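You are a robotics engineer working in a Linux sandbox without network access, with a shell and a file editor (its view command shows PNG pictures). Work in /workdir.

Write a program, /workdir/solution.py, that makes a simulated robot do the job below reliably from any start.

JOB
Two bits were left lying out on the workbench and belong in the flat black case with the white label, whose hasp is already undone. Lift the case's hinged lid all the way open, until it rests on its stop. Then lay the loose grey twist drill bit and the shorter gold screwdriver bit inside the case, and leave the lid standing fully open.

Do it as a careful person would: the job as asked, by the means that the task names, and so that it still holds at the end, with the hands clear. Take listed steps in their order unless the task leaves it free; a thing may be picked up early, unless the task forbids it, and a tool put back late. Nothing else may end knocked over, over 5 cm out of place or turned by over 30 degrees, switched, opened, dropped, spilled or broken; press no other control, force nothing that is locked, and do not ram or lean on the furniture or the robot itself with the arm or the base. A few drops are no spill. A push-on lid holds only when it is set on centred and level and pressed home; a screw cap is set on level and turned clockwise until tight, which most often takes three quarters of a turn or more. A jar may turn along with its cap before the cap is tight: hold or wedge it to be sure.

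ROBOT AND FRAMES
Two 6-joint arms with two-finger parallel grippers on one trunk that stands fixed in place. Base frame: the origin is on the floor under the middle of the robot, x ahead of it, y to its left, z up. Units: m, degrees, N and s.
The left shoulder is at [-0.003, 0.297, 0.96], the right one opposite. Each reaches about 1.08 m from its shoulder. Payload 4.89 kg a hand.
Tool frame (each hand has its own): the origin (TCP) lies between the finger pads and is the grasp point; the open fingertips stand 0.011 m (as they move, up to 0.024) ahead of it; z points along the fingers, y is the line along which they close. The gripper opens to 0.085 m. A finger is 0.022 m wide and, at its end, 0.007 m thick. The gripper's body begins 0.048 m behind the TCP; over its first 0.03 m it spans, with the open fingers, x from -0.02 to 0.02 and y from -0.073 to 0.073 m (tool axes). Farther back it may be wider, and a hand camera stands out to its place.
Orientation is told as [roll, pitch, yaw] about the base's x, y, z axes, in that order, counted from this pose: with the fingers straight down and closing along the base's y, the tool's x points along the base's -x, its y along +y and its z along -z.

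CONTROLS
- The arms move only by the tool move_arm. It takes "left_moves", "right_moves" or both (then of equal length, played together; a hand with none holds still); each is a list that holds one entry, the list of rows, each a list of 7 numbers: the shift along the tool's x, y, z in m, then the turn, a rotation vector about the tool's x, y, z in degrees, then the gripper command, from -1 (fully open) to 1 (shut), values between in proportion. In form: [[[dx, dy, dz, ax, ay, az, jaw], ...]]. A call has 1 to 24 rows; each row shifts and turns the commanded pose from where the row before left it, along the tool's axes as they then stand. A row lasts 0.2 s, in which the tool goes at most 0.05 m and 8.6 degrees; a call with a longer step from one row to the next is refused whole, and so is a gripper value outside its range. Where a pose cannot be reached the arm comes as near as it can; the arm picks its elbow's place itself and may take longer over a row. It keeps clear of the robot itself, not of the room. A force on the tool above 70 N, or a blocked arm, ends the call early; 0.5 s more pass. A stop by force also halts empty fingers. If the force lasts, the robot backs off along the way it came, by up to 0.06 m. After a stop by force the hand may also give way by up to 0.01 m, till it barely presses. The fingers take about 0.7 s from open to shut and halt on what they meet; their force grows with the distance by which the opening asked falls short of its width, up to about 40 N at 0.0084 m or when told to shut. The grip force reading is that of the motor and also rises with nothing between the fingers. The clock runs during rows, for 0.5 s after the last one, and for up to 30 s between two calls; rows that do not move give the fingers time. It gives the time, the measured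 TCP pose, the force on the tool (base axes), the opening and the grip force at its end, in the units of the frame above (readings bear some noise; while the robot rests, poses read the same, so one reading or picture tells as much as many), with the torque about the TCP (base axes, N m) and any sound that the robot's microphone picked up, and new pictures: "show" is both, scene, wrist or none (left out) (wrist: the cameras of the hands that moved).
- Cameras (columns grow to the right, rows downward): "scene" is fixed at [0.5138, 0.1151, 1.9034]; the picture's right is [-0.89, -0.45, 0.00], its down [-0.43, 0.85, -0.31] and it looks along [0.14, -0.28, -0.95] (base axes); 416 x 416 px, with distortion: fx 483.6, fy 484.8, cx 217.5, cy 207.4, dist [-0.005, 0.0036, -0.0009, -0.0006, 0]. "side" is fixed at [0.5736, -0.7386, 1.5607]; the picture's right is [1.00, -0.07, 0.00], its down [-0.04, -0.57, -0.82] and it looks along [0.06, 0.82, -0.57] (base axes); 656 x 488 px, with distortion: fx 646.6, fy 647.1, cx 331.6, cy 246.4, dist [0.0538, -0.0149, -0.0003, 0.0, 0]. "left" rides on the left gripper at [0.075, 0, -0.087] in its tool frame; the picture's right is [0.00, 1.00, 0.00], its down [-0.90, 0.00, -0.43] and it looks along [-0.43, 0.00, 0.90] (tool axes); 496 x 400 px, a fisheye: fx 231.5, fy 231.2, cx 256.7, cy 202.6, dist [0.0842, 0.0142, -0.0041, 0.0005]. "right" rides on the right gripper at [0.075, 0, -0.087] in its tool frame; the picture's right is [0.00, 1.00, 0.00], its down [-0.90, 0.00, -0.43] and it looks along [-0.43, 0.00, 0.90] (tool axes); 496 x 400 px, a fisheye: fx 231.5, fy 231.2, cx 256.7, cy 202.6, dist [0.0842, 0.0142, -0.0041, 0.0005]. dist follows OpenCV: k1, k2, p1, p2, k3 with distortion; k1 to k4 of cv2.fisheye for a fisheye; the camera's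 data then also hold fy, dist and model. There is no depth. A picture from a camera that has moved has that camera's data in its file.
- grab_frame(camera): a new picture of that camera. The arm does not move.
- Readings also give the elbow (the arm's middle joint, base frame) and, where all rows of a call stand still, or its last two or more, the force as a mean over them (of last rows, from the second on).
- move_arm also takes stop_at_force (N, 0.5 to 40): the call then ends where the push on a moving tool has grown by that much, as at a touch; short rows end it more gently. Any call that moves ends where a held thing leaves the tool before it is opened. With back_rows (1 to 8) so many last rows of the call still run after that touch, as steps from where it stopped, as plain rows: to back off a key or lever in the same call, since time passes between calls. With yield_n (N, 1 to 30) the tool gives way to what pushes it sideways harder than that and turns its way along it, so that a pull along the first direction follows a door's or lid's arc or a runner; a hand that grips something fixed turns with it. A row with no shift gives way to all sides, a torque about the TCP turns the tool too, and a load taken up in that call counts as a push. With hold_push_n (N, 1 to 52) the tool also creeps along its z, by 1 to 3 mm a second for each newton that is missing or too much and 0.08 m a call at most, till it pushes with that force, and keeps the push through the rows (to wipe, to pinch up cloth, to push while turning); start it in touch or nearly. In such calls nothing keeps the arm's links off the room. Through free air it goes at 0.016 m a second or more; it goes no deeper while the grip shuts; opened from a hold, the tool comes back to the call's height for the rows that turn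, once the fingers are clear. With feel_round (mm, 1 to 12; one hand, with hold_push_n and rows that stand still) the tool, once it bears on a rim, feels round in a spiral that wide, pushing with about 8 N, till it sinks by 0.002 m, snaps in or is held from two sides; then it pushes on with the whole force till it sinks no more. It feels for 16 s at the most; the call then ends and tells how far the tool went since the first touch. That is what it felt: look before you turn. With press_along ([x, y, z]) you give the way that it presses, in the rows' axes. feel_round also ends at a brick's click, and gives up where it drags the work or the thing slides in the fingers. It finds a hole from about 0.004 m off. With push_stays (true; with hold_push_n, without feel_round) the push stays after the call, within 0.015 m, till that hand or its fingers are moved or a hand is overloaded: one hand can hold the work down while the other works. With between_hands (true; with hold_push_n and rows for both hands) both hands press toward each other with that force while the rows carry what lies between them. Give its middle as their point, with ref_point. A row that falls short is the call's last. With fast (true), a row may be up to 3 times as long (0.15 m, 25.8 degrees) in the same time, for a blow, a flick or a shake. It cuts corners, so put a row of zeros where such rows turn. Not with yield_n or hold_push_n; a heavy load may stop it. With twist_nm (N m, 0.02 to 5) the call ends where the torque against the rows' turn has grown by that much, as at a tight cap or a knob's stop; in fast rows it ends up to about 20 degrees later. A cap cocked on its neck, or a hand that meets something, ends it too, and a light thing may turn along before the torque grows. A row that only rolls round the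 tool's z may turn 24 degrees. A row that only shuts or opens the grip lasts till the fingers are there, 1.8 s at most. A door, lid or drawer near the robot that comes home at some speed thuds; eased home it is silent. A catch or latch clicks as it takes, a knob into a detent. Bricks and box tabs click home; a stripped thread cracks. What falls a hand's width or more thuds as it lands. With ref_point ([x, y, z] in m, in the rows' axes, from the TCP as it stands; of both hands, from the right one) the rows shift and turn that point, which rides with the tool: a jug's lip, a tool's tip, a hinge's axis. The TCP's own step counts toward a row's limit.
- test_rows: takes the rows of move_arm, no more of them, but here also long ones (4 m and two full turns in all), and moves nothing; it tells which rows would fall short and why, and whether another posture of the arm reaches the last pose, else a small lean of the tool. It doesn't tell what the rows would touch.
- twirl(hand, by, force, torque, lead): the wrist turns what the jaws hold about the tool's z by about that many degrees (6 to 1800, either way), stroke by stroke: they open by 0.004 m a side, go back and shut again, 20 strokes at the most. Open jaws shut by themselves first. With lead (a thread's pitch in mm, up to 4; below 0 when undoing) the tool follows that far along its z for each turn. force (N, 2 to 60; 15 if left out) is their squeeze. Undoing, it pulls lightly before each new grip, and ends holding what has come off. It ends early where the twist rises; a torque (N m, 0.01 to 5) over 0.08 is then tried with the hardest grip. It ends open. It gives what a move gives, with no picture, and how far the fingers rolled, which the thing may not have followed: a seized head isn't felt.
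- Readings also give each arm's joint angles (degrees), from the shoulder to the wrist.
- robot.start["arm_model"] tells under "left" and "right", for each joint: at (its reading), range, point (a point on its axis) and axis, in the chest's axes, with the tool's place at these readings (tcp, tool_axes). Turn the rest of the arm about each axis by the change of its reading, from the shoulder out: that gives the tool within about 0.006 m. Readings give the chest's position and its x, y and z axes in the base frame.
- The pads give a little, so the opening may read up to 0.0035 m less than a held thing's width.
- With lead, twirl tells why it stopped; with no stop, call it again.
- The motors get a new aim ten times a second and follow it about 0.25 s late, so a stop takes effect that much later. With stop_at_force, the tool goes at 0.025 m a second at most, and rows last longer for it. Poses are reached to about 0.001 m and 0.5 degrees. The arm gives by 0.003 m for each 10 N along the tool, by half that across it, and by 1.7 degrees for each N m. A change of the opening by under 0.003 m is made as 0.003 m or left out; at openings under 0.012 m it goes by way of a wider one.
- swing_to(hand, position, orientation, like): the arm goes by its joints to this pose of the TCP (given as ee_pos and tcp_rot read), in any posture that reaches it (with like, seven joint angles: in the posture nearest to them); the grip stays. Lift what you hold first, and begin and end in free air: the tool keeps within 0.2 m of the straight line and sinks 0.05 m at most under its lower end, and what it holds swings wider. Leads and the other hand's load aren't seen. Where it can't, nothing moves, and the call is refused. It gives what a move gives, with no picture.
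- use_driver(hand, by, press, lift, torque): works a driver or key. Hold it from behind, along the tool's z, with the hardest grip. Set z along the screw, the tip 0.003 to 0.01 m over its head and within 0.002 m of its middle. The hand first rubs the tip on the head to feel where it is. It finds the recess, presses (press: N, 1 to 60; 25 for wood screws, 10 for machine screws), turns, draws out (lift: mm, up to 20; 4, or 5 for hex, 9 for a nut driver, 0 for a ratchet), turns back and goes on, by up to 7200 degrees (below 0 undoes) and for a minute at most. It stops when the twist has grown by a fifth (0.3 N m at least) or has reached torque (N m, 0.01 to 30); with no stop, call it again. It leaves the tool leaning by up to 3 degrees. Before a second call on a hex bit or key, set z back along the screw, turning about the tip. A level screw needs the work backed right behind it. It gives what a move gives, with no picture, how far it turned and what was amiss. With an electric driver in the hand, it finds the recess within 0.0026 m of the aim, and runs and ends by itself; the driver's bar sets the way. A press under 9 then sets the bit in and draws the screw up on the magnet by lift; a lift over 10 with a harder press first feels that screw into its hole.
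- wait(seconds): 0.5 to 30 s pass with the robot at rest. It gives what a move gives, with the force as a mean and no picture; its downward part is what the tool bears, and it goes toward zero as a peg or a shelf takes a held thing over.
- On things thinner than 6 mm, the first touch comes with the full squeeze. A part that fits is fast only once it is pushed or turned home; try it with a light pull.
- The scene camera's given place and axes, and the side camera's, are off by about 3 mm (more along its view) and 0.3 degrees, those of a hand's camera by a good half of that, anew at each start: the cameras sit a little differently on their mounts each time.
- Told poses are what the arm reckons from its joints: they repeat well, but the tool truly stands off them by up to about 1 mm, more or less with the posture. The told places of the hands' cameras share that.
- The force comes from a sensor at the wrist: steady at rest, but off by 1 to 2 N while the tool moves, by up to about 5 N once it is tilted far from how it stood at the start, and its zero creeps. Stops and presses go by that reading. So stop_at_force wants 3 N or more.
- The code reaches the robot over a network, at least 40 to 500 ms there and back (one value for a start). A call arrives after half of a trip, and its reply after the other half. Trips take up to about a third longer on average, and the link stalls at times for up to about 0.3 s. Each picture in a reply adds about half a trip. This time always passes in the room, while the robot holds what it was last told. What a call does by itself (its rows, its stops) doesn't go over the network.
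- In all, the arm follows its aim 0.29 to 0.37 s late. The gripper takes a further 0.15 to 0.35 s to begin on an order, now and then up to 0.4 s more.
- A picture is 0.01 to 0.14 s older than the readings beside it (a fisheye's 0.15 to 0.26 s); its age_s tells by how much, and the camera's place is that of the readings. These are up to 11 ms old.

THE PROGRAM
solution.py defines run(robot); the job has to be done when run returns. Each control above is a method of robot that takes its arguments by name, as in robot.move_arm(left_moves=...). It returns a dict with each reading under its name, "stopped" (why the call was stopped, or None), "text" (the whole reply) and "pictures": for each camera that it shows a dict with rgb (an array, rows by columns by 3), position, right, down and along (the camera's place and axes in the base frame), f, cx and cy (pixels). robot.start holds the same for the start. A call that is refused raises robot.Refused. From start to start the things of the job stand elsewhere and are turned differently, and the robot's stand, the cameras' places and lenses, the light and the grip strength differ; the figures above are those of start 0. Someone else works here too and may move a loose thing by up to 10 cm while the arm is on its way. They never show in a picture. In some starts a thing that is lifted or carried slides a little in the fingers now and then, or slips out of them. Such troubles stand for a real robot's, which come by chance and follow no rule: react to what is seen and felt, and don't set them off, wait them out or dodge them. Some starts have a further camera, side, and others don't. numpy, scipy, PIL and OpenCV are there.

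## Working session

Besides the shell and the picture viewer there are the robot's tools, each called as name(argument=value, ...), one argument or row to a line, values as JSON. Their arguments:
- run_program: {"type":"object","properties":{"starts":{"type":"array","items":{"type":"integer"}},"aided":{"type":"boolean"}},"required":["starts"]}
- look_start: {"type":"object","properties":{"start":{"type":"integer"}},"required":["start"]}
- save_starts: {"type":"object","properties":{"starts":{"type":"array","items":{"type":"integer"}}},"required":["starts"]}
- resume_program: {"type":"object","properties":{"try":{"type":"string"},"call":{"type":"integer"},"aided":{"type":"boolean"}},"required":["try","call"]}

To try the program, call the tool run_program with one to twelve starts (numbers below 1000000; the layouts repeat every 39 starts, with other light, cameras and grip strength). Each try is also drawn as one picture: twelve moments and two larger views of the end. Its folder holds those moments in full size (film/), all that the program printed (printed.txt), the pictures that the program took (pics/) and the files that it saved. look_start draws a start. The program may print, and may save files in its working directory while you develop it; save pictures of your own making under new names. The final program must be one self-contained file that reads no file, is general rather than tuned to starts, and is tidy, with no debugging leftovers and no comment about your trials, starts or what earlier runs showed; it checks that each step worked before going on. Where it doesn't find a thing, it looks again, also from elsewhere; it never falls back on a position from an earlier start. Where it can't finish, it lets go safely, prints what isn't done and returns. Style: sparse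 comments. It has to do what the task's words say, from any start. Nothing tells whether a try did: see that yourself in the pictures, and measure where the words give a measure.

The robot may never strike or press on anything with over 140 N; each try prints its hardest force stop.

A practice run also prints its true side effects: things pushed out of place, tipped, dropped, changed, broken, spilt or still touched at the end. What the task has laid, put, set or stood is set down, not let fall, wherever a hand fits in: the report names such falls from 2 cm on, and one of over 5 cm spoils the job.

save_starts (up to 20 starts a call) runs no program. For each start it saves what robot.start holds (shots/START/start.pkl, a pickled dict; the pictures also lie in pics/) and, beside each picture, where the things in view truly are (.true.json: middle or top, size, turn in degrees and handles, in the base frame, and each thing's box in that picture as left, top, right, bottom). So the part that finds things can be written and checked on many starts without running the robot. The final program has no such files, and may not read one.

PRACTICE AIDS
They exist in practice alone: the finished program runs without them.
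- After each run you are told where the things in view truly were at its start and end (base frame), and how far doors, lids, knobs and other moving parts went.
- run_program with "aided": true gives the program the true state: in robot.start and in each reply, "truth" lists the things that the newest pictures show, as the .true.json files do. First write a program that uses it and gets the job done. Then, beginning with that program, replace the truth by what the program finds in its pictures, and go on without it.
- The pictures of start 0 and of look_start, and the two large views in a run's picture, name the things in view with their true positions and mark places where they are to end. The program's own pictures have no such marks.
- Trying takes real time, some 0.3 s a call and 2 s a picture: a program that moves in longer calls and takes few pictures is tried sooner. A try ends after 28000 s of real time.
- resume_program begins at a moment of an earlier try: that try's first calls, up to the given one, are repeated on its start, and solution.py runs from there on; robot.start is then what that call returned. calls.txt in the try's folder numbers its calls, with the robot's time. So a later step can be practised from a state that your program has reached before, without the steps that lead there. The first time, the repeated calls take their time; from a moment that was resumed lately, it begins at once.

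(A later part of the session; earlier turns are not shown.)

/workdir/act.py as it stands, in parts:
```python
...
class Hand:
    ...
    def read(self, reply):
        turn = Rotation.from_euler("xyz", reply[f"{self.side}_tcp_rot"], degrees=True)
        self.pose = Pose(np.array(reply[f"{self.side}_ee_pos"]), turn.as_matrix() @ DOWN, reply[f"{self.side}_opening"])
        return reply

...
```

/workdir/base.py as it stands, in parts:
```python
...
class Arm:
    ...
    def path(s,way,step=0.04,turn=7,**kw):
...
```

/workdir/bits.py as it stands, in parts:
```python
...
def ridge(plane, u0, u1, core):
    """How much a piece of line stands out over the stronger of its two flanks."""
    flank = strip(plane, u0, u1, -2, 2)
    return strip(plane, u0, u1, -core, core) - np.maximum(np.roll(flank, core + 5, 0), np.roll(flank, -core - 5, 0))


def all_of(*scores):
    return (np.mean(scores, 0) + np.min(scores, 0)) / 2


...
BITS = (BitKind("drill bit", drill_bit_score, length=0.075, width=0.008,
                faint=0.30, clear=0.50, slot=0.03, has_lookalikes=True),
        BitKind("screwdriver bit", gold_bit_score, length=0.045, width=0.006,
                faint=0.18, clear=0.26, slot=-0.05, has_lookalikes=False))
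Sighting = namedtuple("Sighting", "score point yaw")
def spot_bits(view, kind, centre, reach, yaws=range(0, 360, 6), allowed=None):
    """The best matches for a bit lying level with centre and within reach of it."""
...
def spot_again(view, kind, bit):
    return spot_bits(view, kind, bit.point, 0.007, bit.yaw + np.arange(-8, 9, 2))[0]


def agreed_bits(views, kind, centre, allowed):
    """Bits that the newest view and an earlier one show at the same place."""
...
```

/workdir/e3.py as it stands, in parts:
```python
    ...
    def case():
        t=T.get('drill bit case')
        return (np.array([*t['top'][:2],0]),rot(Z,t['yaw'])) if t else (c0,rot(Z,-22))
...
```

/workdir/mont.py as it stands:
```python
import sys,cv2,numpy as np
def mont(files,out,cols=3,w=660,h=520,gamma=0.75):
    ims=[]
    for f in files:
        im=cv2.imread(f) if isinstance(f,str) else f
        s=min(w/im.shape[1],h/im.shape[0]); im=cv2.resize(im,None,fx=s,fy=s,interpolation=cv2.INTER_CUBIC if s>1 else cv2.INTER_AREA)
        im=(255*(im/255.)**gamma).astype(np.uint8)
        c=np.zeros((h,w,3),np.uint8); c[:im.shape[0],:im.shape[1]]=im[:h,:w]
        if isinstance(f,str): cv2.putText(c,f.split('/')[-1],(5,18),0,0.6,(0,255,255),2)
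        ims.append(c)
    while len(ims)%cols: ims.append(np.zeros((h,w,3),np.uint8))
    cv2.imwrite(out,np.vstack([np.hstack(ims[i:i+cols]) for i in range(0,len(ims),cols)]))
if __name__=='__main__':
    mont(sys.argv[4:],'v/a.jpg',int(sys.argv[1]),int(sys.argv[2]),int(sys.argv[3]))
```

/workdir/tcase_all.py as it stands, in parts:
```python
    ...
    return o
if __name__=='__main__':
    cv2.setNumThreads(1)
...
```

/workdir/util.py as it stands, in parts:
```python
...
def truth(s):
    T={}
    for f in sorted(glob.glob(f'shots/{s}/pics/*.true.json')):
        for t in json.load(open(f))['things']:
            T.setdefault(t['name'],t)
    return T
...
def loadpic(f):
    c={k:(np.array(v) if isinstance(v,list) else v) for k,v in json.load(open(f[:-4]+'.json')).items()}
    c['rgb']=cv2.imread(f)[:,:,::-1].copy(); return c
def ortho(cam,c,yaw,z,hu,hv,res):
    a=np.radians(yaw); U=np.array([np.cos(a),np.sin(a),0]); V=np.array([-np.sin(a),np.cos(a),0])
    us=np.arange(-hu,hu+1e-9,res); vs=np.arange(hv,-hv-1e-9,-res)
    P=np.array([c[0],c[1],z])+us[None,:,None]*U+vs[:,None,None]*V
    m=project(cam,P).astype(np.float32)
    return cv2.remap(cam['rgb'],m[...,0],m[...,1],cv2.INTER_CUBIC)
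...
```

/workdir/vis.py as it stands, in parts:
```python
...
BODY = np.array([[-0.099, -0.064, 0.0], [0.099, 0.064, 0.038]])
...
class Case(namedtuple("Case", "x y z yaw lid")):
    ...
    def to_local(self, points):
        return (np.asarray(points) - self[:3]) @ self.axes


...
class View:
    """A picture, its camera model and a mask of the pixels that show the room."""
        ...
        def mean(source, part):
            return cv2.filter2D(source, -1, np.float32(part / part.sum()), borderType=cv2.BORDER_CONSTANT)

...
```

run_program(
  starts=[101,268,254,213,201,291],
)

```text
start 101: the program ran to its end; ended at 179 s after 73 calls; force stops 0; side effects: none; picture: runs/027_start101/film.png
truly, at the start (base frame, m): drill bit case lid middle [0.805, 0.054, 0.945], turned to 0.2 degrees (shut 0.0, open 110.0); drill bit middle [0.6, -0.031, 0.904], turned 55.0 degrees; drill bit case top [0.805, 0.055, 0.905], turned -22.0 degrees; driver bit middle [0.655, 0.174, 0.902], turned -102.0 degrees; long treated stud middle [0.654, 0.375, 1.101], turned -1.0 degrees
truly, at the end (base frame, m): drill bit case lid middle [0.842, 0.142, 0.999], turned to 110.0 degrees (shut 0.0, open 110.0); drill bit middle [0.831, 0.045, 0.909], turned -23.0 degrees; drill bit case top [0.805, 0.056, 0.905], turned -23.0 degrees; driver bit middle [0.753, 0.078, 0.908], turned 157.0 degrees; long treated stud middle [0.654, 0.375, 1.101], turned -1.0 degrees
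truly, parts that move: drill bit case lid turns from 0 (shut) to 110 (open) degrees: 0.2 at the start, -0 to 110 on the way, 110 at the end; drill bit case hasp turns from 0 (shut) to 80 (open) degrees: 80 at the start, 80 to 80 on the way, 80 at the end; steel hinge leaf turns from 0 (shut) to 175 (open) degrees: 0 at the start, 0 to 0 on the way, 0 at the end
g-1 L63 L108 (0.57,0.597,-0.032,54) g1 g0 L109 in (1.23,0.653,0.178,258) g-0 g0 L111 in L108 Done: the lid stands open and both bits lie in the case.

start 268: the program ran to its end; ended at 160 s after 71 calls; force stops 0; side effects: none; picture: runs/027_start268/film.png
truly, at the start (base frame, m): drill bit case lid middle [0.805, 0.004, 0.945], turned to 0.2 degrees (shut 0.0, open 110.0); drill bit middle [0.611, -0.062, 0.904], turned -75.0 degrees; drill bit case top [0.805, 0.005, 0.905], turned -22.0 degrees; driver bit middle [0.649, 0.15, 0.902], turned -144.0 degrees; long treated stud middle [0.654, 0.325, 1.101], turned -1.0 degrees; spray gun cup middle [0.773, 0.252, 0.952], turned -30.0 degrees; pine offcut middle [0.76, 0.155, 0.916], turned -20.0 degrees
truly, at the end (base frame, m): drill bit case lid middle [0.841, 0.091, 0.999], turned to 110.0 degrees (shut 0.0, open 110.0); drill bit middle [0.835, -0.009, 0.909], turned 158.0 degrees; drill bit case top [0.805, 0.006, 0.905], turned -22.0 degrees; driver bit middle [0.757, 0.025, 0.908], turned 157.0 degrees; long treated stud middle [0.654, 0.325, 1.101], turned -1.0 degrees
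truly, parts that move: drill bit case lid turns from 0 (shut) to 110 (open) degrees: 0.2 at the start, -0 to 110 on the way, 110 at the end; drill bit case hasp turns from 0 (shut) to 80 (open) degrees: 80 at the start, 80 to 80 on the way, 80 at the end; steel hinge leaf turns from 0 (shut) to 175 (open) degrees: 0 at the start, 0 to 0 on the way, 0 at the end
g-1 L62 L109 (0.83,0.615,-0.065,283) g1 g1 L109 in (0.72,0.652,0.150,217) g-0 g0 L110 in L109 Done: the lid stands open and both bits lie in the case.

start 254: the program ran to its end; ended at 158 s after 73 calls; force stops 0; side effects: none; picture: runs/027_start254/film.png
truly, at the start (base frame, m): drill bit case lid middle [0.805, 0.054, 0.945], turned to 0.2 degrees (shut 0.0, open 110.0); drill bit middle [0.631, -0.023, 0.904], turned 134.0 degrees; drill bit case top [0.805, 0.055, 0.905], turned -22.0 degrees; driver bit middle [0.634, 0.182, 0.902], turned -31.0 degrees; long treated stud middle [0.654, 0.375, 1.101], turned -1.0 degrees; spray gun cup middle [0.773, 0.302, 0.952], turned -30.0 degrees; pine offcut middle [0.76, 0.205, 0.916], turned -20.0 degrees
truly, at the end (base frame, m): drill bit case lid middle [0.842, 0.142, 0.999], turned to 110.0 degrees (shut 0.0, open 110.0); drill bit middle [0.828, 0.044, 0.909], turned 157.0 degrees; drill bit case top [0.805, 0.056, 0.905], turned -23.0 degrees; driver bit middle [0.758, 0.074, 0.908], turned -22.0 degrees; long treated stud middle [0.654, 0.375, 1.101], turned -1.0 degrees
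truly, parts that move: drill bit case lid turns from 0 (shut) to 110 (open) degrees: 0.2 at the start, -0 to 110 on the way, 110 at the end; drill bit case hasp turns from 0 (shut) to 80 (open) degrees: 80 at the start, 80 to 80 on the way, 80 at the end; steel hinge leaf turns from 0 (shut) to 175 (open) degrees: 0 at the start, 0 to 0 on the way, 0 at the end
g3 L62 L112 (0.74,0.631,-0.025,134) g1 g-0 L110 in (0.50,0.628,0.183,149) g-0 g-0 L107 in L110 Done: the lid stands open and both bits lie in the case.

start 213: the program ran to its end; ended at 180 s after 71 calls; force stops 0; side effects: none; picture: runs/027_start213/film.png
truly, at the start (base frame, m): drill bit case lid middle [0.805, 0.004, 0.945], turned to 0.2 degrees (shut 0.0, open 110.0); drill bit middle [0.66, -0.08, 0.904], turned 90.0 degrees; drill bit case top [0.805, 0.005, 0.905], turned -22.0 degrees; driver bit middle [0.62, 0.117, 0.902], turned -91.0 degrees; long treated stud middle [0.654, 0.325, 1.101], turned -1.0 degrees; exterior wood glue bottle middle [0.772, -0.305, 1.01], turned -50.0 degrees; insulating tape roll middle [0.675, -0.155, 0.909], turned 0.0 degrees; maple offcut middle [0.755, -0.21, 0.906], turned -30.0 degrees; drill bit case hasp middle [0.773, -0.074, 0.946], turned to 80.0 degrees (shut 0.0, open 80.0); paper shop towel middle [0.779, -0.424, 0.91], its own corners [[0.749, -0.471, 0.92], [0.851, -0.448, 0.907], [0.806, -0.371, 0.901], [0.715, -0.395, 0.913]], 61% lying open
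truly, at the end (base frame, m): drill bit case lid middle [0.842, 0.092, 0.999], turned to 110.0 degrees (shut 0.0, open 110.0); drill bit middle [0.834, -0.006, 0.909], turned -23.0 degrees; drill bit case top [0.805, 0.006, 0.905], turned -23.0 degrees; driver bit middle [0.755, 0.026, 0.908], turned 157.0 degrees; exterior wood glue bottle middle [0.772, -0.305, 1.01], turned -50.0 degrees; insulating tape roll middle [0.675, -0.155, 0.909], turned 0.0 degrees; long treated stud middle [0.654, 0.325, 1.101], turned -1.0 degrees; maple offcut middle [0.755, -0.21, 0.906], turned -30.0 degrees
truly, parts that move: drill bit case lid turns from 0 (shut) to 110 (open) degrees: 0.2 at the start, -0 to 110 on the way, 110 at the end; drill bit case hasp turns from 0 (shut) to 80 (open) degrees: 80 at the start, 80 to 80 on the way, 80 at the end; steel hinge leaf turns from 0 (shut) to 175 (open) degrees: 0 at the start, 0 to 0 on the way, 0 at the end
g-1 L62 L109 (0.77,0.661,-0.082,90) g1 g-0 L109 in (0.52,0.621,0.120,89) g-0 g0 L108 in L109 Done: the lid stands open and both bits lie in the case.

start 201: the program ran to its end; ended at 179 s after 71 calls; force stops 0; side effects: none; picture: runs/027_start201/film.png
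truly, at the start (base frame, m): drill bit case lid middle [0.755, 0.054, 0.945], turned to 0.2 degrees (shut 0.0, open 110.0); drill bit middle [0.61, -0.03, 0.904], turned 90.0 degrees; drill bit case top [0.755, 0.055, 0.905], turned -22.0 degrees; driver bit middle [0.569, 0.184, 0.902], turned 30.0 degrees; long treated stud middle [0.604, 0.375, 1.101], turned -1.0 degrees; insulating tape roll middle [0.625, -0.105, 0.909], turned 0.0 degrees; exterior wood glue bottle middle [0.722, -0.255, 1.01], turned -50.0 degrees; drill bit case hasp middle [0.723, -0.024, 0.946], turned to 80.0 degrees (shut 0.0, open 80.0); maple offcut middle [0.705, -0.16, 0.906], turned -30.0 degrees; spray gun cup middle [0.723, 0.302, 0.952], turned -30.0 degrees; pine offcut middle [0.71, 0.205, 0.916], turned -20.0 degrees
truly, at the end (base frame, m): drill bit case lid middle [0.791, 0.142, 0.999], turned to 110.0 degrees (shut 0.0, open 110.0); drill bit middle [0.785, 0.042, 0.909], turned -22.0 degrees; drill bit case top [0.755, 0.056, 0.905], turned -22.0 degrees; driver bit middle [0.713, 0.072, 0.908], turned -23.0 degrees; insulating tape roll middle [0.625, -0.105, 0.909], turned 0.0 degrees; long treated stud middle [0.604, 0.375, 1.101], turned -1.0 degrees; exterior wood glue bottle middle [0.722, -0.255, 1.01], turned -50.0 degrees; maple offcut middle [0.705, -0.16, 0.906], turned -30.0 degrees; drill bit middle [0.702, 0.045, 0.909], turned -22.0 degrees
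truly, parts that move: drill bit case lid turns from 0 (shut) to 110 (open) degrees: 0.2 at the start, -0 to 110 on the way, 110 at the end; drill bit case hasp turns from 0 (shut) to 80 (open) degrees: 80 at the start, 80 to 80 on the way, 80 at the end; steel hinge leaf turns from 0 (shut) to 175 (open) degrees: 0 at the start, 0 to 0 on the way, 0 at the end
g2 L61 L111 (0.58,0.611,-0.033,90) g1 g-0 L110 in (0.47,0.566,0.179,210) g-0 g-0 L111 in L111 Done: the lid stands open and both bits lie in the case.

start 291: the program ran to its end; ended at 154 s after 71 calls; force stops 0; side effects: none; picture: runs/027_start291/film.png
truly, at the start (base frame, m): drill bit case lid middle [0.805, 0.004, 0.945], turned to 0.2 degrees (shut 0.0, open 110.0); drill bit middle [0.66, -0.08, 0.904], turned 90.0 degrees; drill bit case top [0.805, 0.005, 0.905], turned -22.0 degrees; driver bit middle [0.62, 0.117, 0.902], turned -91.0 degrees; long treated stud middle [0.654, 0.325, 1.101], turned -1.0 degrees
truly, at the end (base frame, m): drill bit case lid middle [0.842, 0.093, 0.999], turned to 110.0 degrees (shut 0.0, open 110.0); drill bit middle [0.831, -0.006, 0.909], turned -24.0 degrees; drill bit case top [0.805, 0.007, 0.905], turned -23.0 degrees; driver bit middle [0.756, 0.029, 0.908], turned 157.0 degrees; long treated stud middle [0.654, 0.325, 1.101], turned -1.0 degrees
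truly, parts that move: drill bit case lid turns from 0 (shut) to 110 (open) degrees: 0.2 at the start, -0 to 110 on the way, 110 at the end; drill bit case hasp turns from 0 (shut) to 80 (open) degrees: 80 at the start, 80 to 80 on the way, 80 at the end; steel hinge leaf turns from 0 (shut) to 175 (open) degrees: 0 at the start, 0 to 0 on the way, 0 at the end
g-4 L64 L110 (0.69,0.661,-0.080,90) g1 g-0 L110 in (0.42,0.619,0.122,89) g-0 g0 L110 in L109 Done: the lid stands open and both bits lie in the case.
```

```bash
cd /workdir; cat tpair.py; cat tin.py; ls runs/027_start101/pics/*.png | xargs -n1 basename | tr '\n' ' '; python3 mont.py 4 496 400 $(ls runs/027_start101/pics/*_right.png | tail -n +2 | head -12)
```

```text
from util import loadpic,truth
import glob,sys,json
exec(open('vis.py').read()+open('bits.py').read())
from multiprocessing import Pool
cv2.setNumThreads(1)
def hand(p,w):
    C=np.array([p['right'],p['down'],p['along']]).T; T=np.array([[0,1,0],[-.9,0,-.43],[-.43,0,.9]],float); T/=np.linalg.norm(T,axis=1)[:,None]
    R=C@T; return p['position']-R@[.075,0,-.087],R,w
def job(run):
    s=int(run.split('start')[1])%39; T=truth(s); c=np.array(T['drill bit case lid']['centre']); case=Case(c[0],c[1]+.001,.9,-22,110)
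    groups=[[]]
    for f in sorted(glob.glob(run+'/pics/*_right.png'))[1:]:
        p=loadpic(f); h=hand(p,.085)
        if h[1][2,2]<-.999 and h[0][2]>1.07: groups[-1].append((View(p,h),h))
        elif groups[-1]: groups.append([])
    out=[]
    def outside(P): return (np.abs(case.to_local(P)[...,:2])>BODY[1,:2]).any(-1)
    for g in [g for g in groups if len(g)>1]:
        for kind in BITS:
            views=[v for v,h in g[:2]]; centre=np.r_[g[1][1][0][:2],.9+kind.width/2]; L=[]
            for bit in spot_bits(views[-1],kind,centre,.3,allowed=outside):
                L.append((spot_again(views[1],kind,bit).score,spot_again(views[0],kind,bit).score,*(bit.point-case[:3])[:2]))
            out.append((run[5:],kind.name,sorted(L,key=lambda l:-l[0]-l[1])))
    return out
R=sum(Pool(2).map(job,sorted(glob.glob(sys.argv[1]))),[])
for kind in BITS:
    tr,fa=[],[]
    for run,n,L in R:
        if n!=kind.name: continue
        for l in L:
            near=-.225<l[2]<-.1 and ((-.125<l[3]<-.015) if kind is BITS[0] else (-.02<l[3]<.18)) and l[0]+l[1]>(.9 if kind is BITS[0] else .45) 
            (tr if near else fa).append((round((l[0]+l[1])/2,2),round(min(l[:2]),2),run[4:],round(float(l[2]),2),round(float(l[3]),2)))
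    print(kind.name,len(tr),'true',sorted(tr)[:7],'\n false',sorted(fa)[::-1][:7])
from util import loadpic,truth
import glob,sys,json,pickle
exec(open('vis.py').read()+open('bits.py').read())
from multiprocessing import Pool
cv2.setNumThreads(1)
def hand(p,w):
    C=np.array([p['right'],p['down'],p['along']]).T; T=np.array([[0,1,0],[-.9,0,-.43],[-.43,0,.9]],float); T/=np.linalg.norm(T,axis=1)[:,None]
    R=C@T; return p['position']-R@[.075,0,-.087],R,w
def job(run):
    s=int(run.split('start')[1])%39; T=truth(s); c=np.array(T['drill bit case lid']['centre']); case=Case(c[0],c[1]+.002,.9,-22.5,110); out=[]
    for f in sorted(glob.glob(run+'/pics/*_right.png'))[1:]:
        p=loadpic(f); h=hand(p,.05); l=case.to_local(h[0])
        if abs(l[2]-.12)<.008 and abs(l[1]+.03)<.01 and -h[1][2,2]>.9: which=1; kind=BITS[0] if l[0]>.03 else BITS[1]
        elif abs(l[2]-.16)<.005 and abs(l[0]-.03)<.012 and abs(l[1]+.02)<.01: which=2; kind=BITS[0]
        else: continue
        v=View(p,h); floor=case.to_base((0,0,.005+kind.width/2)); turns=np.arange(0,360,6)
        def loc(P): return np.abs(np.moveaxis(case.to_local(P),-1,0))
        def lane(P): a,b,_=loc(P); return (a<.095)&(b<.018)
        def outer(P): a,b,_=loc(P); return (a<.095)&(b>.038)&(b<.06)
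        def al(P): a,b,_=loc(P); return (a<.095)&(b<.06)
        ask=turns[np.abs((turns+90)%180-90)>15]
        out.append((kind.name,which,f[5:16],*[round(spot_bits(v,kind,floor,.11,case.yaw+y,m)[0].score,2) for y,m in ((turns,lane),(turns,outer),(ask,al))]))
    return out
R=sum(Pool(2).map(job,sorted(glob.glob('runs/01[1347]_*'))),[])
for kind in BITS:
    L=[r for r in R if r[0]==kind.name and r[1]==1]
    print(kind.name,len(L),'lane',sorted(r[3] for r in L),'\n outer',sorted(r[4] for r in L)[-6:],'askew',sorted(r[5] for r in L)[-6:])
print([r for r in R if r[1]==2])
000_left.png 000_right.png 000_scene.png 000_side.png 004_right.png 019_right.png 027_right.png 031_right.png 033_right.png 036_right.png 057_right.png 059_right.png 063_right.png 065_right.png 087_right.png 089_right.png 092_right.png 
```

View /workdir/v/a.jpg

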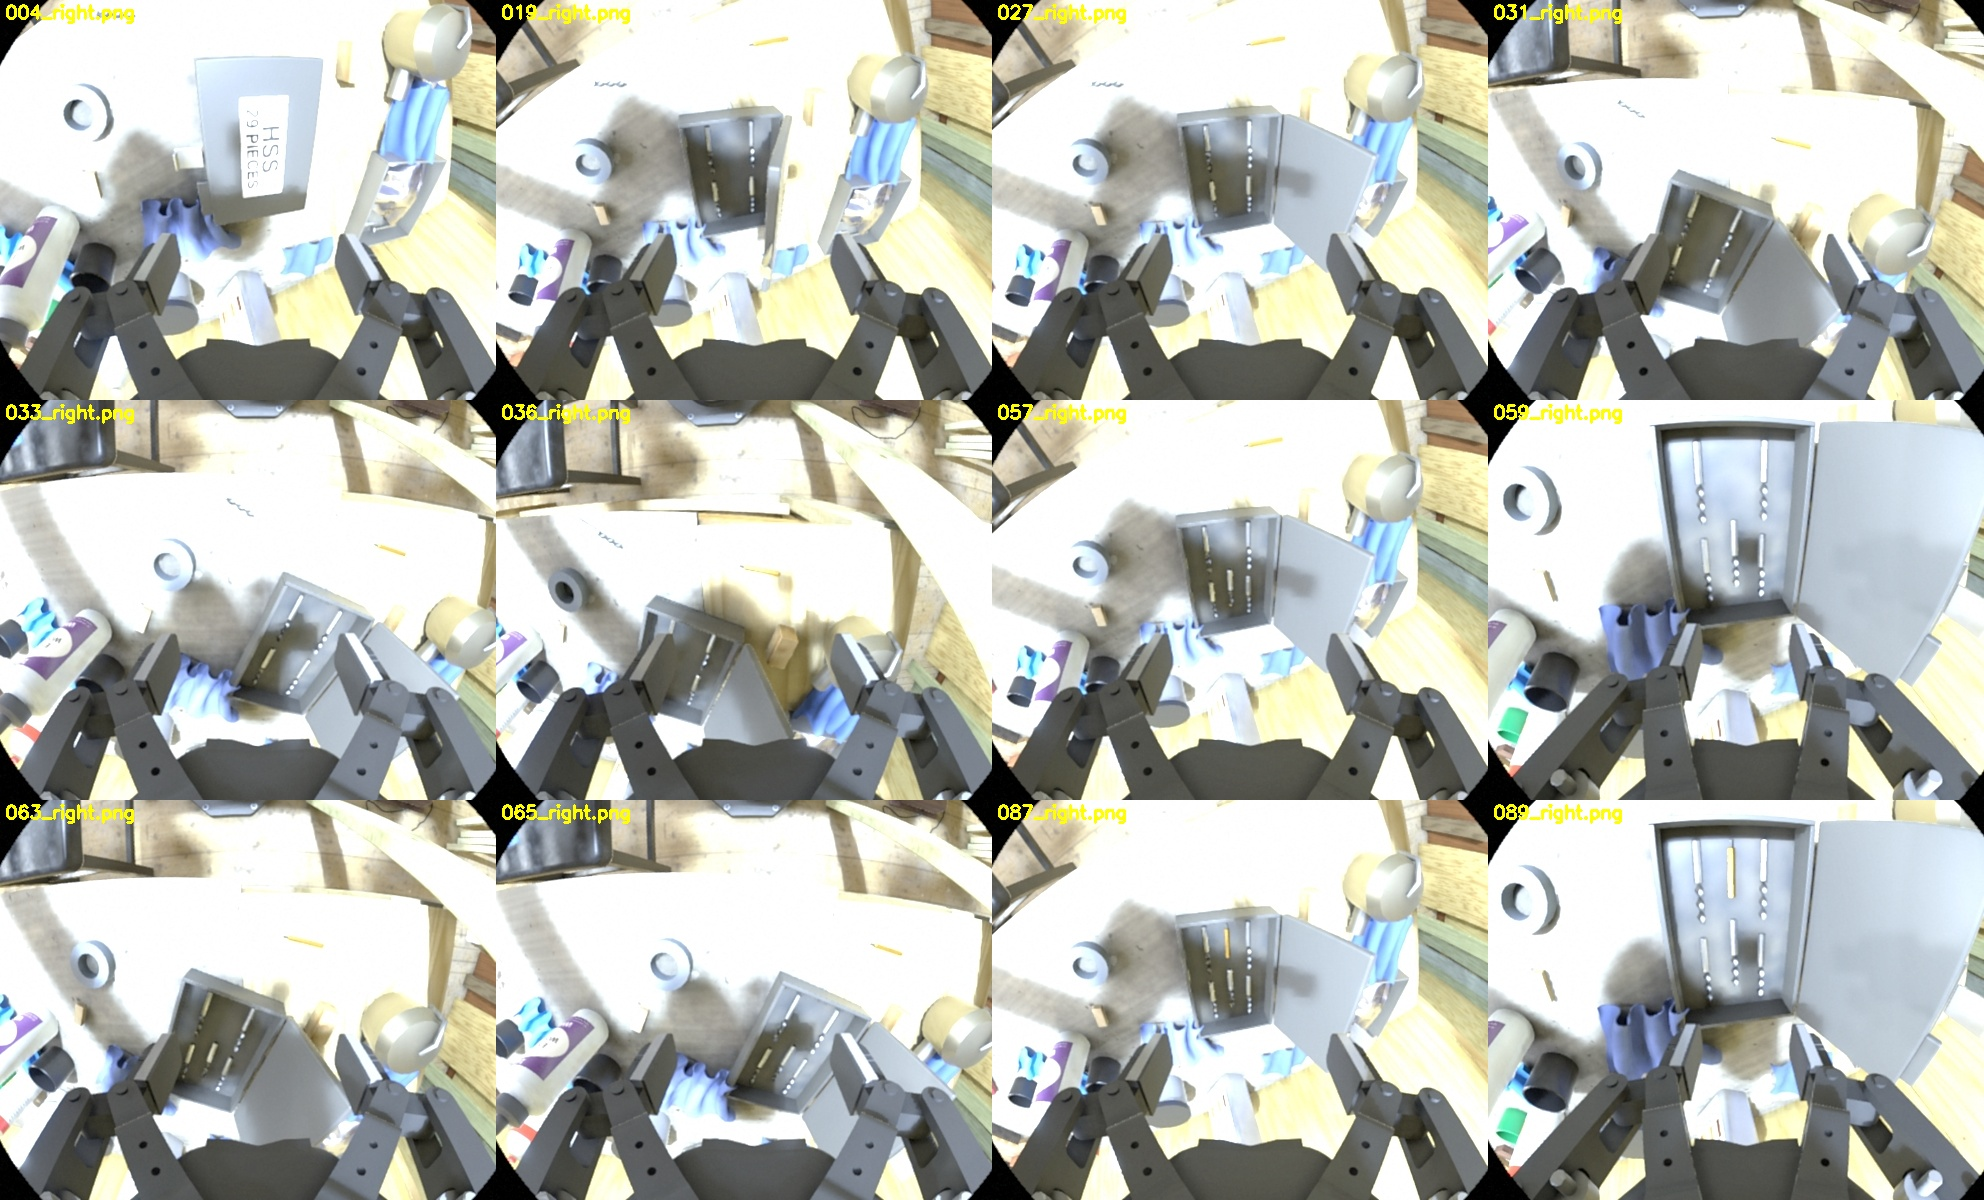

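```bash
cd /workdir && python3 tpair.py 'runs/027_start101' ; python3 tpair.py 'runs/027_start2*'; python3 tpair.py 'runs/020_start*'
```

```text
drill bit 0 true [] 
 false [(0.46, 0.35, 'start101', -0.25, -0.25), (0.45, 0.44, 'start101', -0.21, -0.09), (0.39, 0.29, 'start101', -0.25, -0.25), (0.29, 0.07, 'start101', -0.13, -0.13), (0.29, 0.0, 'start101', -0.26, -0.3), (0.29, 0.0, 'start101', -0.26, -0.3), (0.28, 0.08, 'start101', -0.13, -0.13)]
screwdriver bit 2 true [(1.21, 1.18, 'start101', -0.15, 0.12), (1.21, 1.21, 'start101', -0.15, 0.12)] 
 false [(0.17, 0.1, 'start101', -0.26, -0.26), (0.12, -0.0, 'start101', -0.3, 0.08), (0.11, 0.03, 'start101', -0.04, 0.16), (0.11, 0.01, 'start101', -0.29, -0.06), (0.11, -0.0, 'start101', 0.09, -0.15), (0.11, -0.0, 'start101', -0.3, 0.08), (0.1, 0.01, 'start101', -0.04, 0.16)]
drill bit 10 true [(0.46, 0.44, 'start254', -0.2, -0.05), (0.46, 0.44, 'start268', -0.18, -0.11), (0.49, 0.47, 'start201', -0.14, -0.04), (0.51, 0.47, 'start291', -0.15, -0.04), (0.57, 0.56, 'start201', -0.14, -0.09), (0.57, 0.56, 'start213', -0.15, -0.04), (0.68, 0.6, 'start291', -0.14, -0.08)] 
 false [(0.48, 0.44, 'start268', 0.1, -0.01), (0.44, 0.36, 'start268', -0.06, 0.21), (0.4, 0.28, 'start254', -0.06, 0.21), (0.39, 0.31, 'start254', -0.06, 0.21), (0.38, 0.23, 'start268', -0.25, -0.26), (0.36, 0.35, 'start291', -0.23, -0.02), (0.36, 0.26, 'start268', -0.06, 0.21)]
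screwdriver bit 8 true [(0.43, 0.37, 'start291', -0.19, 0.11), (0.43, 0.4, 'start291', -0.19, 0.12), (0.48, 0.47, 'start201', -0.19, 0.12), (0.48, 0.47, 'start201', -0.19, 0.12), (0.51, 0.5, 'start213', -0.19, 0.11), (0.51, 0.5, 'start213', -0.18, 0.11), (0.73, 0.68, 'start268', -0.15, 0.15)] 
 false [(0.23, 0.21, 'start268', -0.1, 0.16), (0.21, 0.2, 'start268', -0.1, 0.15), (0.19, 0.19, 'start268', -0.18, 0.21), (0.19, 0.18, 'start268', -0.18, 0.17), (0.19, 0.17, 'start268', -0.14, 0.05), (0.19, 0.15, 'start213', -0.26, -0.26), (0.17, 0.16, 'start268', -0.15, 0.07)]
drill bit 14 true [(0.48, 0.45, 'start104', -0.12, -0.04), (0.49, 0.48, 'start103', -0.2, -0.09), (0.57, 0.55, 'start106', -0.15, -0.04), (0.58, 0.56, 'start38', -0.15, -0.04), (0.58, 0.57, 'start107', -0.15, -0.05), (0.61, 0.59, 'start100', -0.14, -0.04), (0.63, 0.59, 'start104', -0.19, -0.08)] 
 false [(0.77, 0.75, 'start38', -0.18, 0.0), (0.76, 0.75, 'start104', -0.14, -0.01), (0.74, 0.72, 'start107', -0.16, -0.01), (0.71, 0.64, 'start104', -0.14, -0.01), (0.52, 0.45, 'start104', 0.1, -0.01), (0.46, 0.43, 'start107', -0.16, 0.03), (0.43, 0.42, 'start37', -0.16, -0.07)]
screwdriver bit 17 true [(0.23, 0.21, 'start37', -0.17, 0.08), (0.23, 0.23, 'start102', -0.13, 0.18), (0.26, 0.22, 'start37', -0.17, 0.08), (0.44, 0.41, 'start104', -0.15, 0.09), (0.44, 0.41, 'start104', -0.15, 0.09), (0.45, 0.41, 'start104', -0.15, 0.09), (0.45, 0.42, 'start104', -0.15, 0.09)] 
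 false [(0.19, 0.16, 'start102', -0.26, -0.26), (0.18, 0.18, 'start104', -0.26, -0.27), (0.18, 0.18, 'start102', -0.13, 0.18), (0.17, 0.14, 'start107', -0.26, -0.26), (0.16, 0.16, 'start103', -0.26, -0.26), (0.16, 0.14, 'start104', -0.26, -0.28), (0.16, 0.14, 'start102', -0.15, 0.06)]
```

```bash
cd /workdir && cat runs/020_start37/printed.txt runs/020_start102/printed.txt; cat > tcrop.py <<'E'
from util import *
import glob,sys
exec(open('vis.py').read()+open('bits.py').read())
def hand(p,w):
    C=np.array([p['right'],p['down'],p['along']]).T; T=np.array([[0,1,0],[-.9,0,-.43],[-.43,0,.9]],float); T/=np.linalg.norm(T,axis=1)[:,None]
    R=C@T; return p['position']-R@[.075,0,-.087],R,w
rows=[]
for a in sys.argv[1:]:
    run,name=a.split(':'); s=int(run.split('start')[1])%39; t=truth(s)['driver bit' if name=='g' else 'drill bit']; kind=BITS[name=='g']
    row=[]
    for f in sorted(glob.glob(f'runs/{run}/pics/*_right.png'))[1:]:
        p=loadpic(f); h=hand(p,.085)
        if h[1][2,2]<-.999 and h[0][2]>1.07 and len(row)<8:
            im=ortho(p,t['centre'],0,.903,.055,.055,.0005)[:,:,::-1].copy()
            b=spot_bits(View(p,h),kind,np.array([*t['centre'][:2],.9+kind.width/2]),.012)[0]
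            cv2.putText(im,f'{f[-13:-10]} {b.score:.2f}',(2,14),0,.5,(0,0,255),1); row.append(im)
    rows.append(np.hstack(row+[row[0]*0]*(8-len(row))))
cv2.imwrite('v/a.jpg',np.vstack(rows))
E
python3 tcrop.py 020_start37:g 020_start102:g 017_start9:g 027_start201:d 027_start101:d
```

```text
g4 L62 L111 (0.64,0.606,-0.026,8) g1 g1 L110 in (0.26,0.632,0.137,339) g-0 g1 L110 in L110 Done: the lid stands open and both bits lie in the case.
g-3 L62 L109 (0.76,0.566,-0.073,318) g1 g-0 L110 in (0.65,0.589,0.172,218) g-0 g0 L110 in L110 Done: the lid stands open and both bits lie in the case.
```

View /workdir/v/a.jpg

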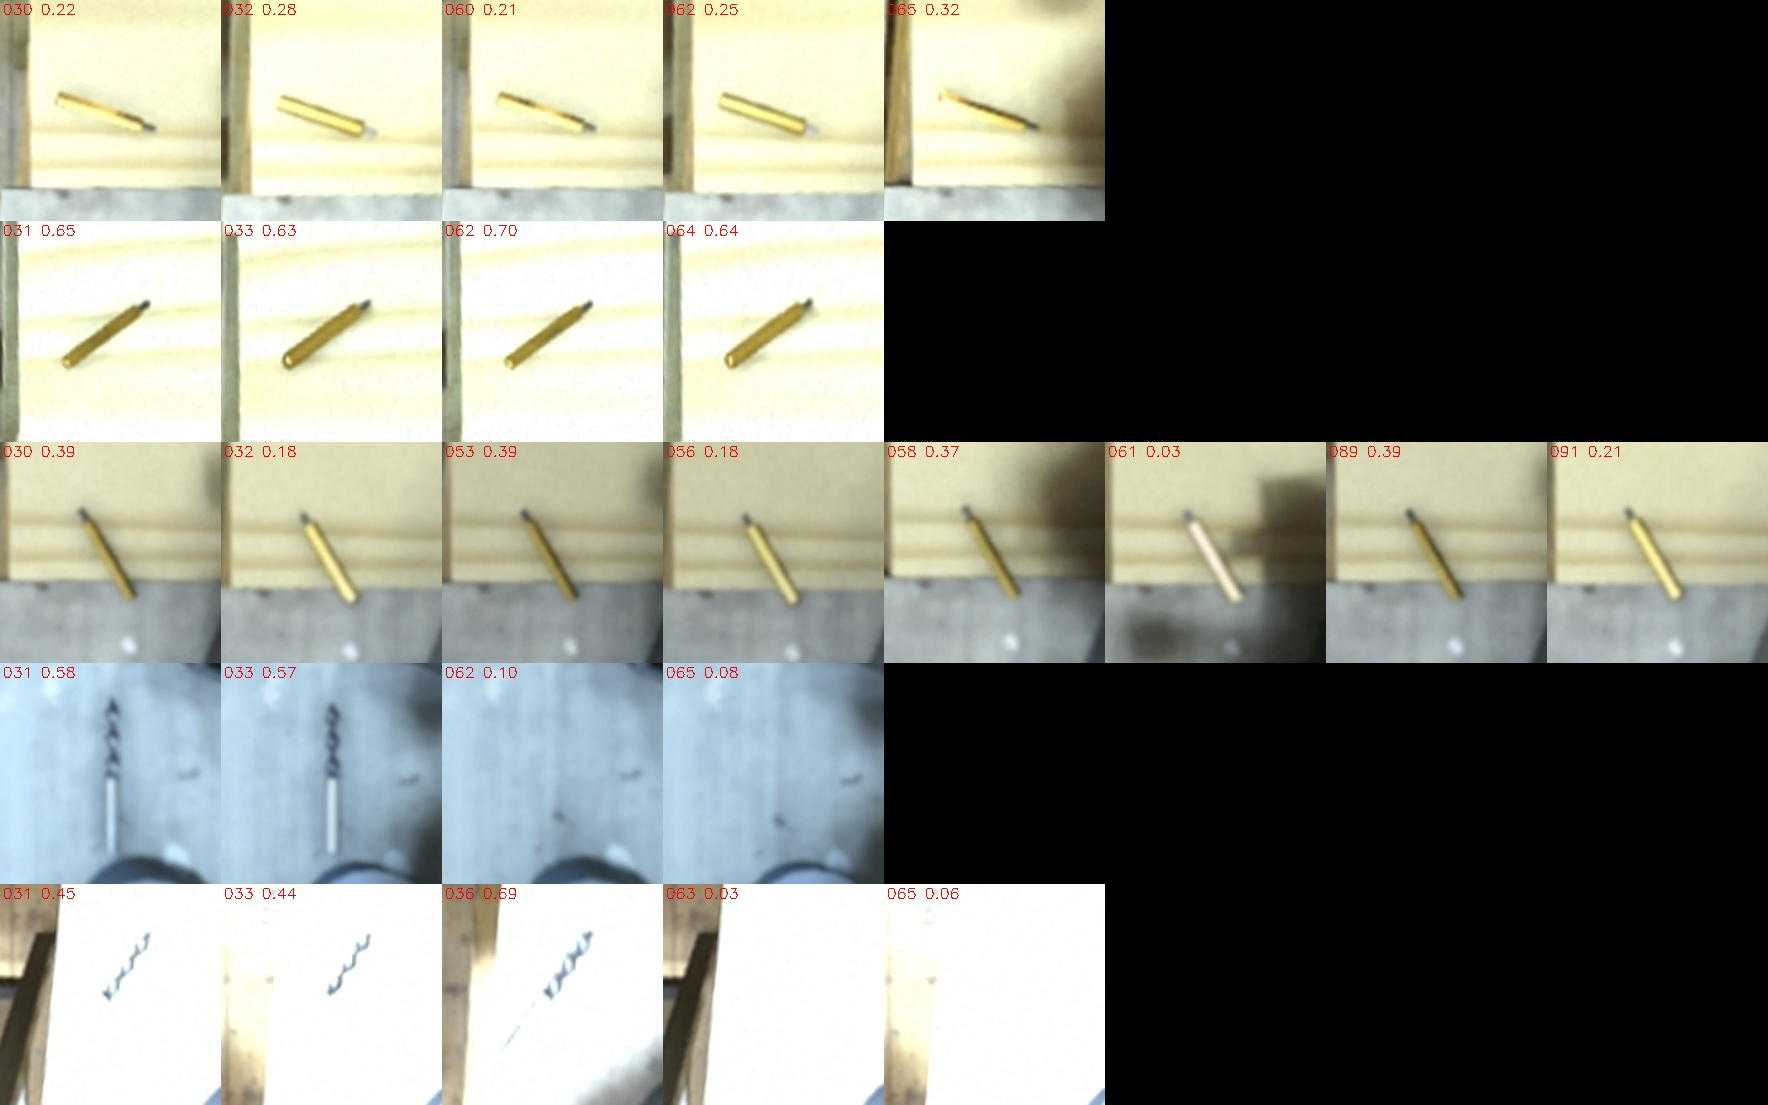

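```bash
cd /workdir && cat > tgold.py <<'E'
from util import loadpic,truth
import glob,sys,pickle,os
exec(open('vis.py').read()+open('bits.py').read())
from multiprocessing import Pool
cv2.setNumThreads(1)
def hand(p,w):
    C=np.array([p['right'],p['down'],p['along']]).T; T=np.array([[0,1,0],[-.9,0,-.43],[-.43,0,.9]],float); T/=np.linalg.norm(T,axis=1)[:,None]
    R=C@T; return p['position']-R@[.075,0,-.087],R,w
def groups(run):
    G=[[]]
    for f in sorted(glob.glob(run+'/pics/*_right.png'))[1:]:
        p=loadpic(f); h=hand(p,.085)
        if h[1][2,2]<-.999 and h[0][2]>1.07: G[-1].append(f)
        elif G[-1]: G.append([])
    return [g for g in G if len(g)>1]
def mk(fn):
    def sc(grey,warmth):
        piece=fn(grey,warmth)
        bar=all_of(*(piece(u-7,u+7) for u in(-15,0,15)))
        return bar-np.maximum(np.maximum(piece(-34,-26),piece(26,34)),0)
    return sc
def base(g,w): return lambda a,b: ridge(w,a,b,2)
def edge(al,k,mul):
    def f(g,w):
        across,along=(x/(x+k) for x in np.abs(np.gradient(g))); e=across-along
        if mul: return lambda a,b: ridge(w,a,b,2)*(1+al*np.clip(ridge(e,a,b,4),0,1))
        return lambda a,b: ridge(w,a,b,2)+al*ridge(e,a,b,4)
    return f
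def dark(al,lim):
    def f(g,w): return lambda a,b: ridge(w,a,b,2)+al*np.clip(ridge(-g,a,b,3),0,lim)
    return f
def both(al,k):
    def f(g,w):
        across,along=(x/(x+k) for x in np.abs(np.gradient(g))); e=across-along
        def p(a,b):
            r=ridge(w,a,b,2); return r+np.clip(al*ridge(e,a,b,4),-1,np.maximum(r,0))
        return p
    return f
V={'base':mk(base),'edge+.5':mk(edge(.5,.04,0)),'edge*3':mk(edge(3,.04,1)),'dark':mk(dark(.7,.3)),'both':mk(both(.7,.04))}
def job(run):
    s=int(run.split('start')[1])%39; T=truth(s); c=np.array(T['drill bit case lid']['centre']); case=Case(c[0],c[1]+.001,.9,-22,110)
    t=np.array(T['driver bit']['centre']); G=groups(run)
    if not G: return []
    def outside(P): return (np.abs(case.to_local(P)[...,:2])>BODY[1,:2]).any(-1)
    g=G[0]; out=[]
    P=[loadpic(f) for f in g[:3]]; views=[View(p,hand(p,.085)) for p in P]
    for n,sc in V.items():
        kind=BITS[1]._replace(score=sc,faint=-1)
        tr=[spot_bits(v,kind,np.r_[t[:2],.903],.012)[0].score for v in views]
        centre=np.r_[hand(P[1],.085)[0][:2],.903]
        fa=[(b.score,*(b.point-case[:3])[:2]) for b in agreed_bits(views[:2],kind,centre,outside) if np.linalg.norm(b.point-t)>.03]
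        out.append((n,run[5:],tr,max(fa,default=(0,0,0))))
    return out
if __name__=='__main__':
    runs={}
    for r in sorted(glob.glob('runs/01[1-9]_*')+glob.glob('runs/02*_start*')):
        if groups(r): runs[r.split('start')[1]]=r
    R=sum(Pool(2).map(job,list(runs.values())),[])
    for n in V:
        L=[r for r in R if r[0]==n]
        tr=sorted((round(np.mean(r[2][:2]),2),round(min(r[2][:2]),2),r[1][9:]) for r in L); fa=sorted((tuple(np.round(r[3],2).tolist())+(r[1][9:],) for r in L),reverse=True)
        print(n,len(L),'median',tr[len(tr)//2][0],'\n  true',[(float(a),float(b),c) for a,b,c in tr[:6]],'\n  false',fa[:5])
E
time python3 tgold.py
```

```text
base 51 median 0.51 
  true [(0.18, 0.04, '38'), (0.21, 0.06, '8'), (0.23, 0.05, '33'), (0.24, 0.04, '107'), (0.24, 0.04, '5'), (0.24, 0.06, '20')] 
  false [(0.23, -0.1, 0.16, '268'), (0.19, -0.26, -0.27, '16'), (0.18, -0.26, -0.26, '27'), (0.18, -0.26, -0.27, '26'), (0.17, -0.26, -0.26, '10')]
edge+.5 51 median 0.66 
  true [(0.26, 0.08, '38'), (0.26, 0.09, '8'), (0.27, 0.06, '33'), (0.28, 0.04, '107'), (0.29, 0.07, '20'), (0.32, 0.07, '29')] 
  false [(0.26, -0.04, -0.21, '10'), (0.26, -0.04, -0.22, '268'), (0.25, -0.05, -0.21, '213'), (0.25, -0.05, -0.21, '102'), (0.24, -0.04, -0.22, '32')]
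edge*3 51 median 0.96 
  true [(0.28, 0.04, '38'), (0.28, 0.07, '8'), (0.33, 0.05, '33'), (0.35, 0.07, '20'), (0.36, 0.04, '107'), (0.37, 0.31, '37')] 
  false [(0.31, -0.1, 0.16, '268'), (0.25, -0.13, 0.18, '102'), (0.23, -0.26, -0.26, '9'), (0.23, -0.26, -0.26, '103'), (0.23, -0.26, -0.26, '100')]
dark 51 median 0.63 
  true [(0.25, 0.05, '38'), (0.31, 0.05, '5'), (0.31, 0.27, '37'), (0.32, 0.11, '107'), (0.33, 0.11, '20'), (0.34, 0.13, '8')] 
  false [(0.32, -0.25, -0.16, '27'), (0.32, -0.25, -0.16, '102'), (0.29, -0.1, 0.16, '268'), (0.29, -0.25, -0.17, '4'), (0.29, -0.25, -0.17, '0')]
both 51 median 0.73 
  true [(0.25, 0.03, '38'), (0.27, 0.09, '8'), (0.28, 0.03, '33'), (0.29, 0.03, '107'), (0.31, 0.08, '20'), (0.35, 0.08, '29')] 
  false [(0.31, -0.1, 0.16, '268'), (0.27, -0.26, -0.27, '105'), (0.26, -0.11, 0.18, '102'), (0.26, -0.26, -0.26, '9'), (0.25, -0.26, -0.26, '36')]
real	5m40.088s
user	9m5.634s
sys	0m31.594s
```

```bash
cd /workdir && cat > tgold2.py <<'E'
exec(open('tgold.py').read().split("def job(run)")[0])
def gate(c,al,k,core=4):
    def f(g,w):
        across,along=(x/(x+k) for x in np.abs(np.gradient(g))); e=across-along
        return lambda a,b: ridge(w,a,b,2)*(c+al*np.clip(ridge(e,a,b,core),0,1))
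    return f
def gate2(c,al,k):
    def f(g,w):
        across=np.abs(np.gradient(g)[0]); e=across/(across+k)
        return lambda a,b: ridge(w,a,b,2)*(c+al*np.clip(ridge(e,a,b,4),0,1))
    return f
def geo(k):
    def f(g,w):
        across,along=(x/(x+k) for x in np.abs(np.gradient(g))); e=across-along
        return lambda a,b: np.sqrt(np.maximum(ridge(w,a,b,2),0)*np.maximum(ridge(e,a,b,4),0))
    return f
V={'base':mk(base),'g1,3':mk(gate(1,3,.04)),'g.3,3':mk(gate(.3,3,.04)),'g.3,3,k.08':mk(gate(.3,3,.08)),'g.3,3,k.02':mk(gate(.3,3,.02)),'h.3,3':mk(gate2(.3,3,.04)),'geo':mk(geo(.04))}
def cands(run):
    s=int(run.split('start')[1])%39; T=truth(s); c=np.array(T['drill bit case lid']['centre']); case=Case(c[0],c[1]+.001,.9,-22,110)
    t=np.array(T['driver bit']['centre']); g=groups(run)[0]
    def outside(P): return (np.abs(case.to_local(P)[...,:2])>BODY[1,:2]).any(-1)
    P=[loadpic(f) for f in g[:2]]; views=[View(p,hand(p,.085)) for p in P]
    centre=np.r_[hand(P[1],.085)[0][:2],.903]; fa=[]
    for n in('base','g.3,3','geo'):
        for b in agreed_bits(views,BITS[1]._replace(score=V[n],faint=-1),centre,outside):
            if np.linalg.norm(b.point-t)>.03 and all(np.linalg.norm(b.point-o.point)>.005 for o in fa): fa.append(b)
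    tr=max(spot_bits(v,BITS[1],np.r_[t[:2],.903],.012)[0] for v in views)
    return run,g[:2],tuple(tr),[tuple(b) for b in fa],tuple(case)
def ev(a):
    run,g,tr,fa,case=a; P=[loadpic(f) for f in g]; views=[View(p,hand(p,.085)) for p in P]; o={}
    for n,sc in V.items():
        kind=BITS[1]._replace(score=sc)
        f=lambda b:[spot_again(v,kind,Sighting(*b)).score for v in views]
        o[n]=(f(tr),max((round(float(np.mean(f(b))),2),*np.round((b[1]-case[:3])[:2],2).tolist()) for b in fa))
    return run.split('start')[1],o
if __name__=='__main__':
    if not os.path.exists('gc.pkl'):
        runs={}
        for r in sorted(glob.glob('runs/01[1-9]_*')+glob.glob('runs/02*_start*')):
            if groups(r): runs[r.split('start')[1]]=r
        pickle.dump(Pool(2).map(cands,list(runs.values())),open('gc.pkl','wb'))
    R=Pool(2).map(ev,pickle.load(open('gc.pkl','rb')))
    for n in V:
        tr=sorted((round(float(o[n][0][i]),2),s) for s,o in R for i in(0,1) if o['base'][0][i]>.12)
        fa=sorted((o[n][1]+(s,) for s,o in R),reverse=True)
        print(n,'median',tr[len(tr)//2][0],'\n  true',tr[:8],'\n  false',fa[:5])
E
time python3 tgold2.py
```

```text
base median 0.54 
  true [(0.15, '17'), (0.18, '9'), (0.19, '32'), (0.22, '37'), (0.28, '37'), (0.32, '38'), (0.36, '15'), (0.39, '10')] 
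  false [(0.22, -0.1, 0.16, '268'), (0.21, -0.26, -0.27, '16'), (0.2, -0.26, -0.26, '105'), (0.2, -0.26, -0.26, '100'), (0.19, -0.26, -0.26, '27')]
g1,3 median 1.05 
  true [(0.19, '17'), (0.3, '37'), (0.33, '9'), (0.42, '32'), (0.44, '37'), (0.52, '8'), (0.53, '38'), (0.62, '33')] 
  false [(0.3, -0.18, 0.17, '268'), (0.26, -0.26, -0.26, '105'), (0.24, -0.26, -0.26, '9'), (0.24, -0.26, -0.26, '100'), (0.23, -0.11, 0.18, '102')]
g.3,3 median 0.67 
  true [(0.08, '17'), (0.15, '37'), (0.21, '8'), (0.21, '9'), (0.24, '37'), (0.28, '6'), (0.29, '32'), (0.3, '38')] 
  false [(0.17, -0.18, 0.17, '268'), (0.14, -0.05, -0.21, '10'), (0.14, -0.26, -0.27, '105'), (0.13, -0.11, 0.18, '102'), (0.13, -0.26, -0.26, '9')]
g.3,3,k.08 median 0.69 
  true [(0.08, '17'), (0.16, '37'), (0.18, '9'), (0.23, '37'), (0.23, '8'), (0.27, '32'), (0.33, '6'), (0.34, '38')] 
  false [(0.15, -0.26, -0.26, '9'), (0.15, -0.26, -0.27, '105'), (0.14, -0.26, -0.26, '17'), (0.13, -0.05, -0.21, '10'), (0.13, -0.18, 0.17, '268')]
g.3,3,k.02 median 0.55 
  true [(0.08, '17'), (0.13, '37'), (0.18, '8'), (0.19, '6'), (0.2, '34'), (0.21, '9'), (0.22, '28'), (0.22, '37')] 
  false [(0.22, -0.18, 0.17, '268'), (0.16, -0.11, 0.18, '102'), (0.13, -0.05, -0.21, '10'), (0.13, -0.13, 0.18, '30'), (0.12, -0.04, -0.22, '101')]
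h.3,3 median 0.83 
  true [(0.12, '17'), (0.2, '9'), (0.23, '37'), (0.31, '8'), (0.32, '32'), (0.33, '37'), (0.39, '15'), (0.41, '33')] 
  false [(0.18, -0.18, 0.17, '268'), (0.17, -0.26, -0.26, '17'), (0.16, -0.26, -0.26, '9'), (0.16, -0.26, -0.26, '105'), (0.14, -0.05, -0.21, '10')]
geo median 0.41 
  true [(0.11, '17'), (0.15, '8'), (0.17, '37'), (0.2, '34'), (0.2, '6'), (0.22, '37'), (0.22, '9'), (0.24, '102')] 
  false [(0.21, -0.26, -0.27, '105'), (0.18, -0.05, -0.21, '10'), (0.18, -0.1, 0.16, '268'), (0.18, -0.26, -0.27, '7'), (0.17, -0.04, -0.21, '213')]
real	4m35.768s
user	6m55.411s
sys	0m20.694s
```

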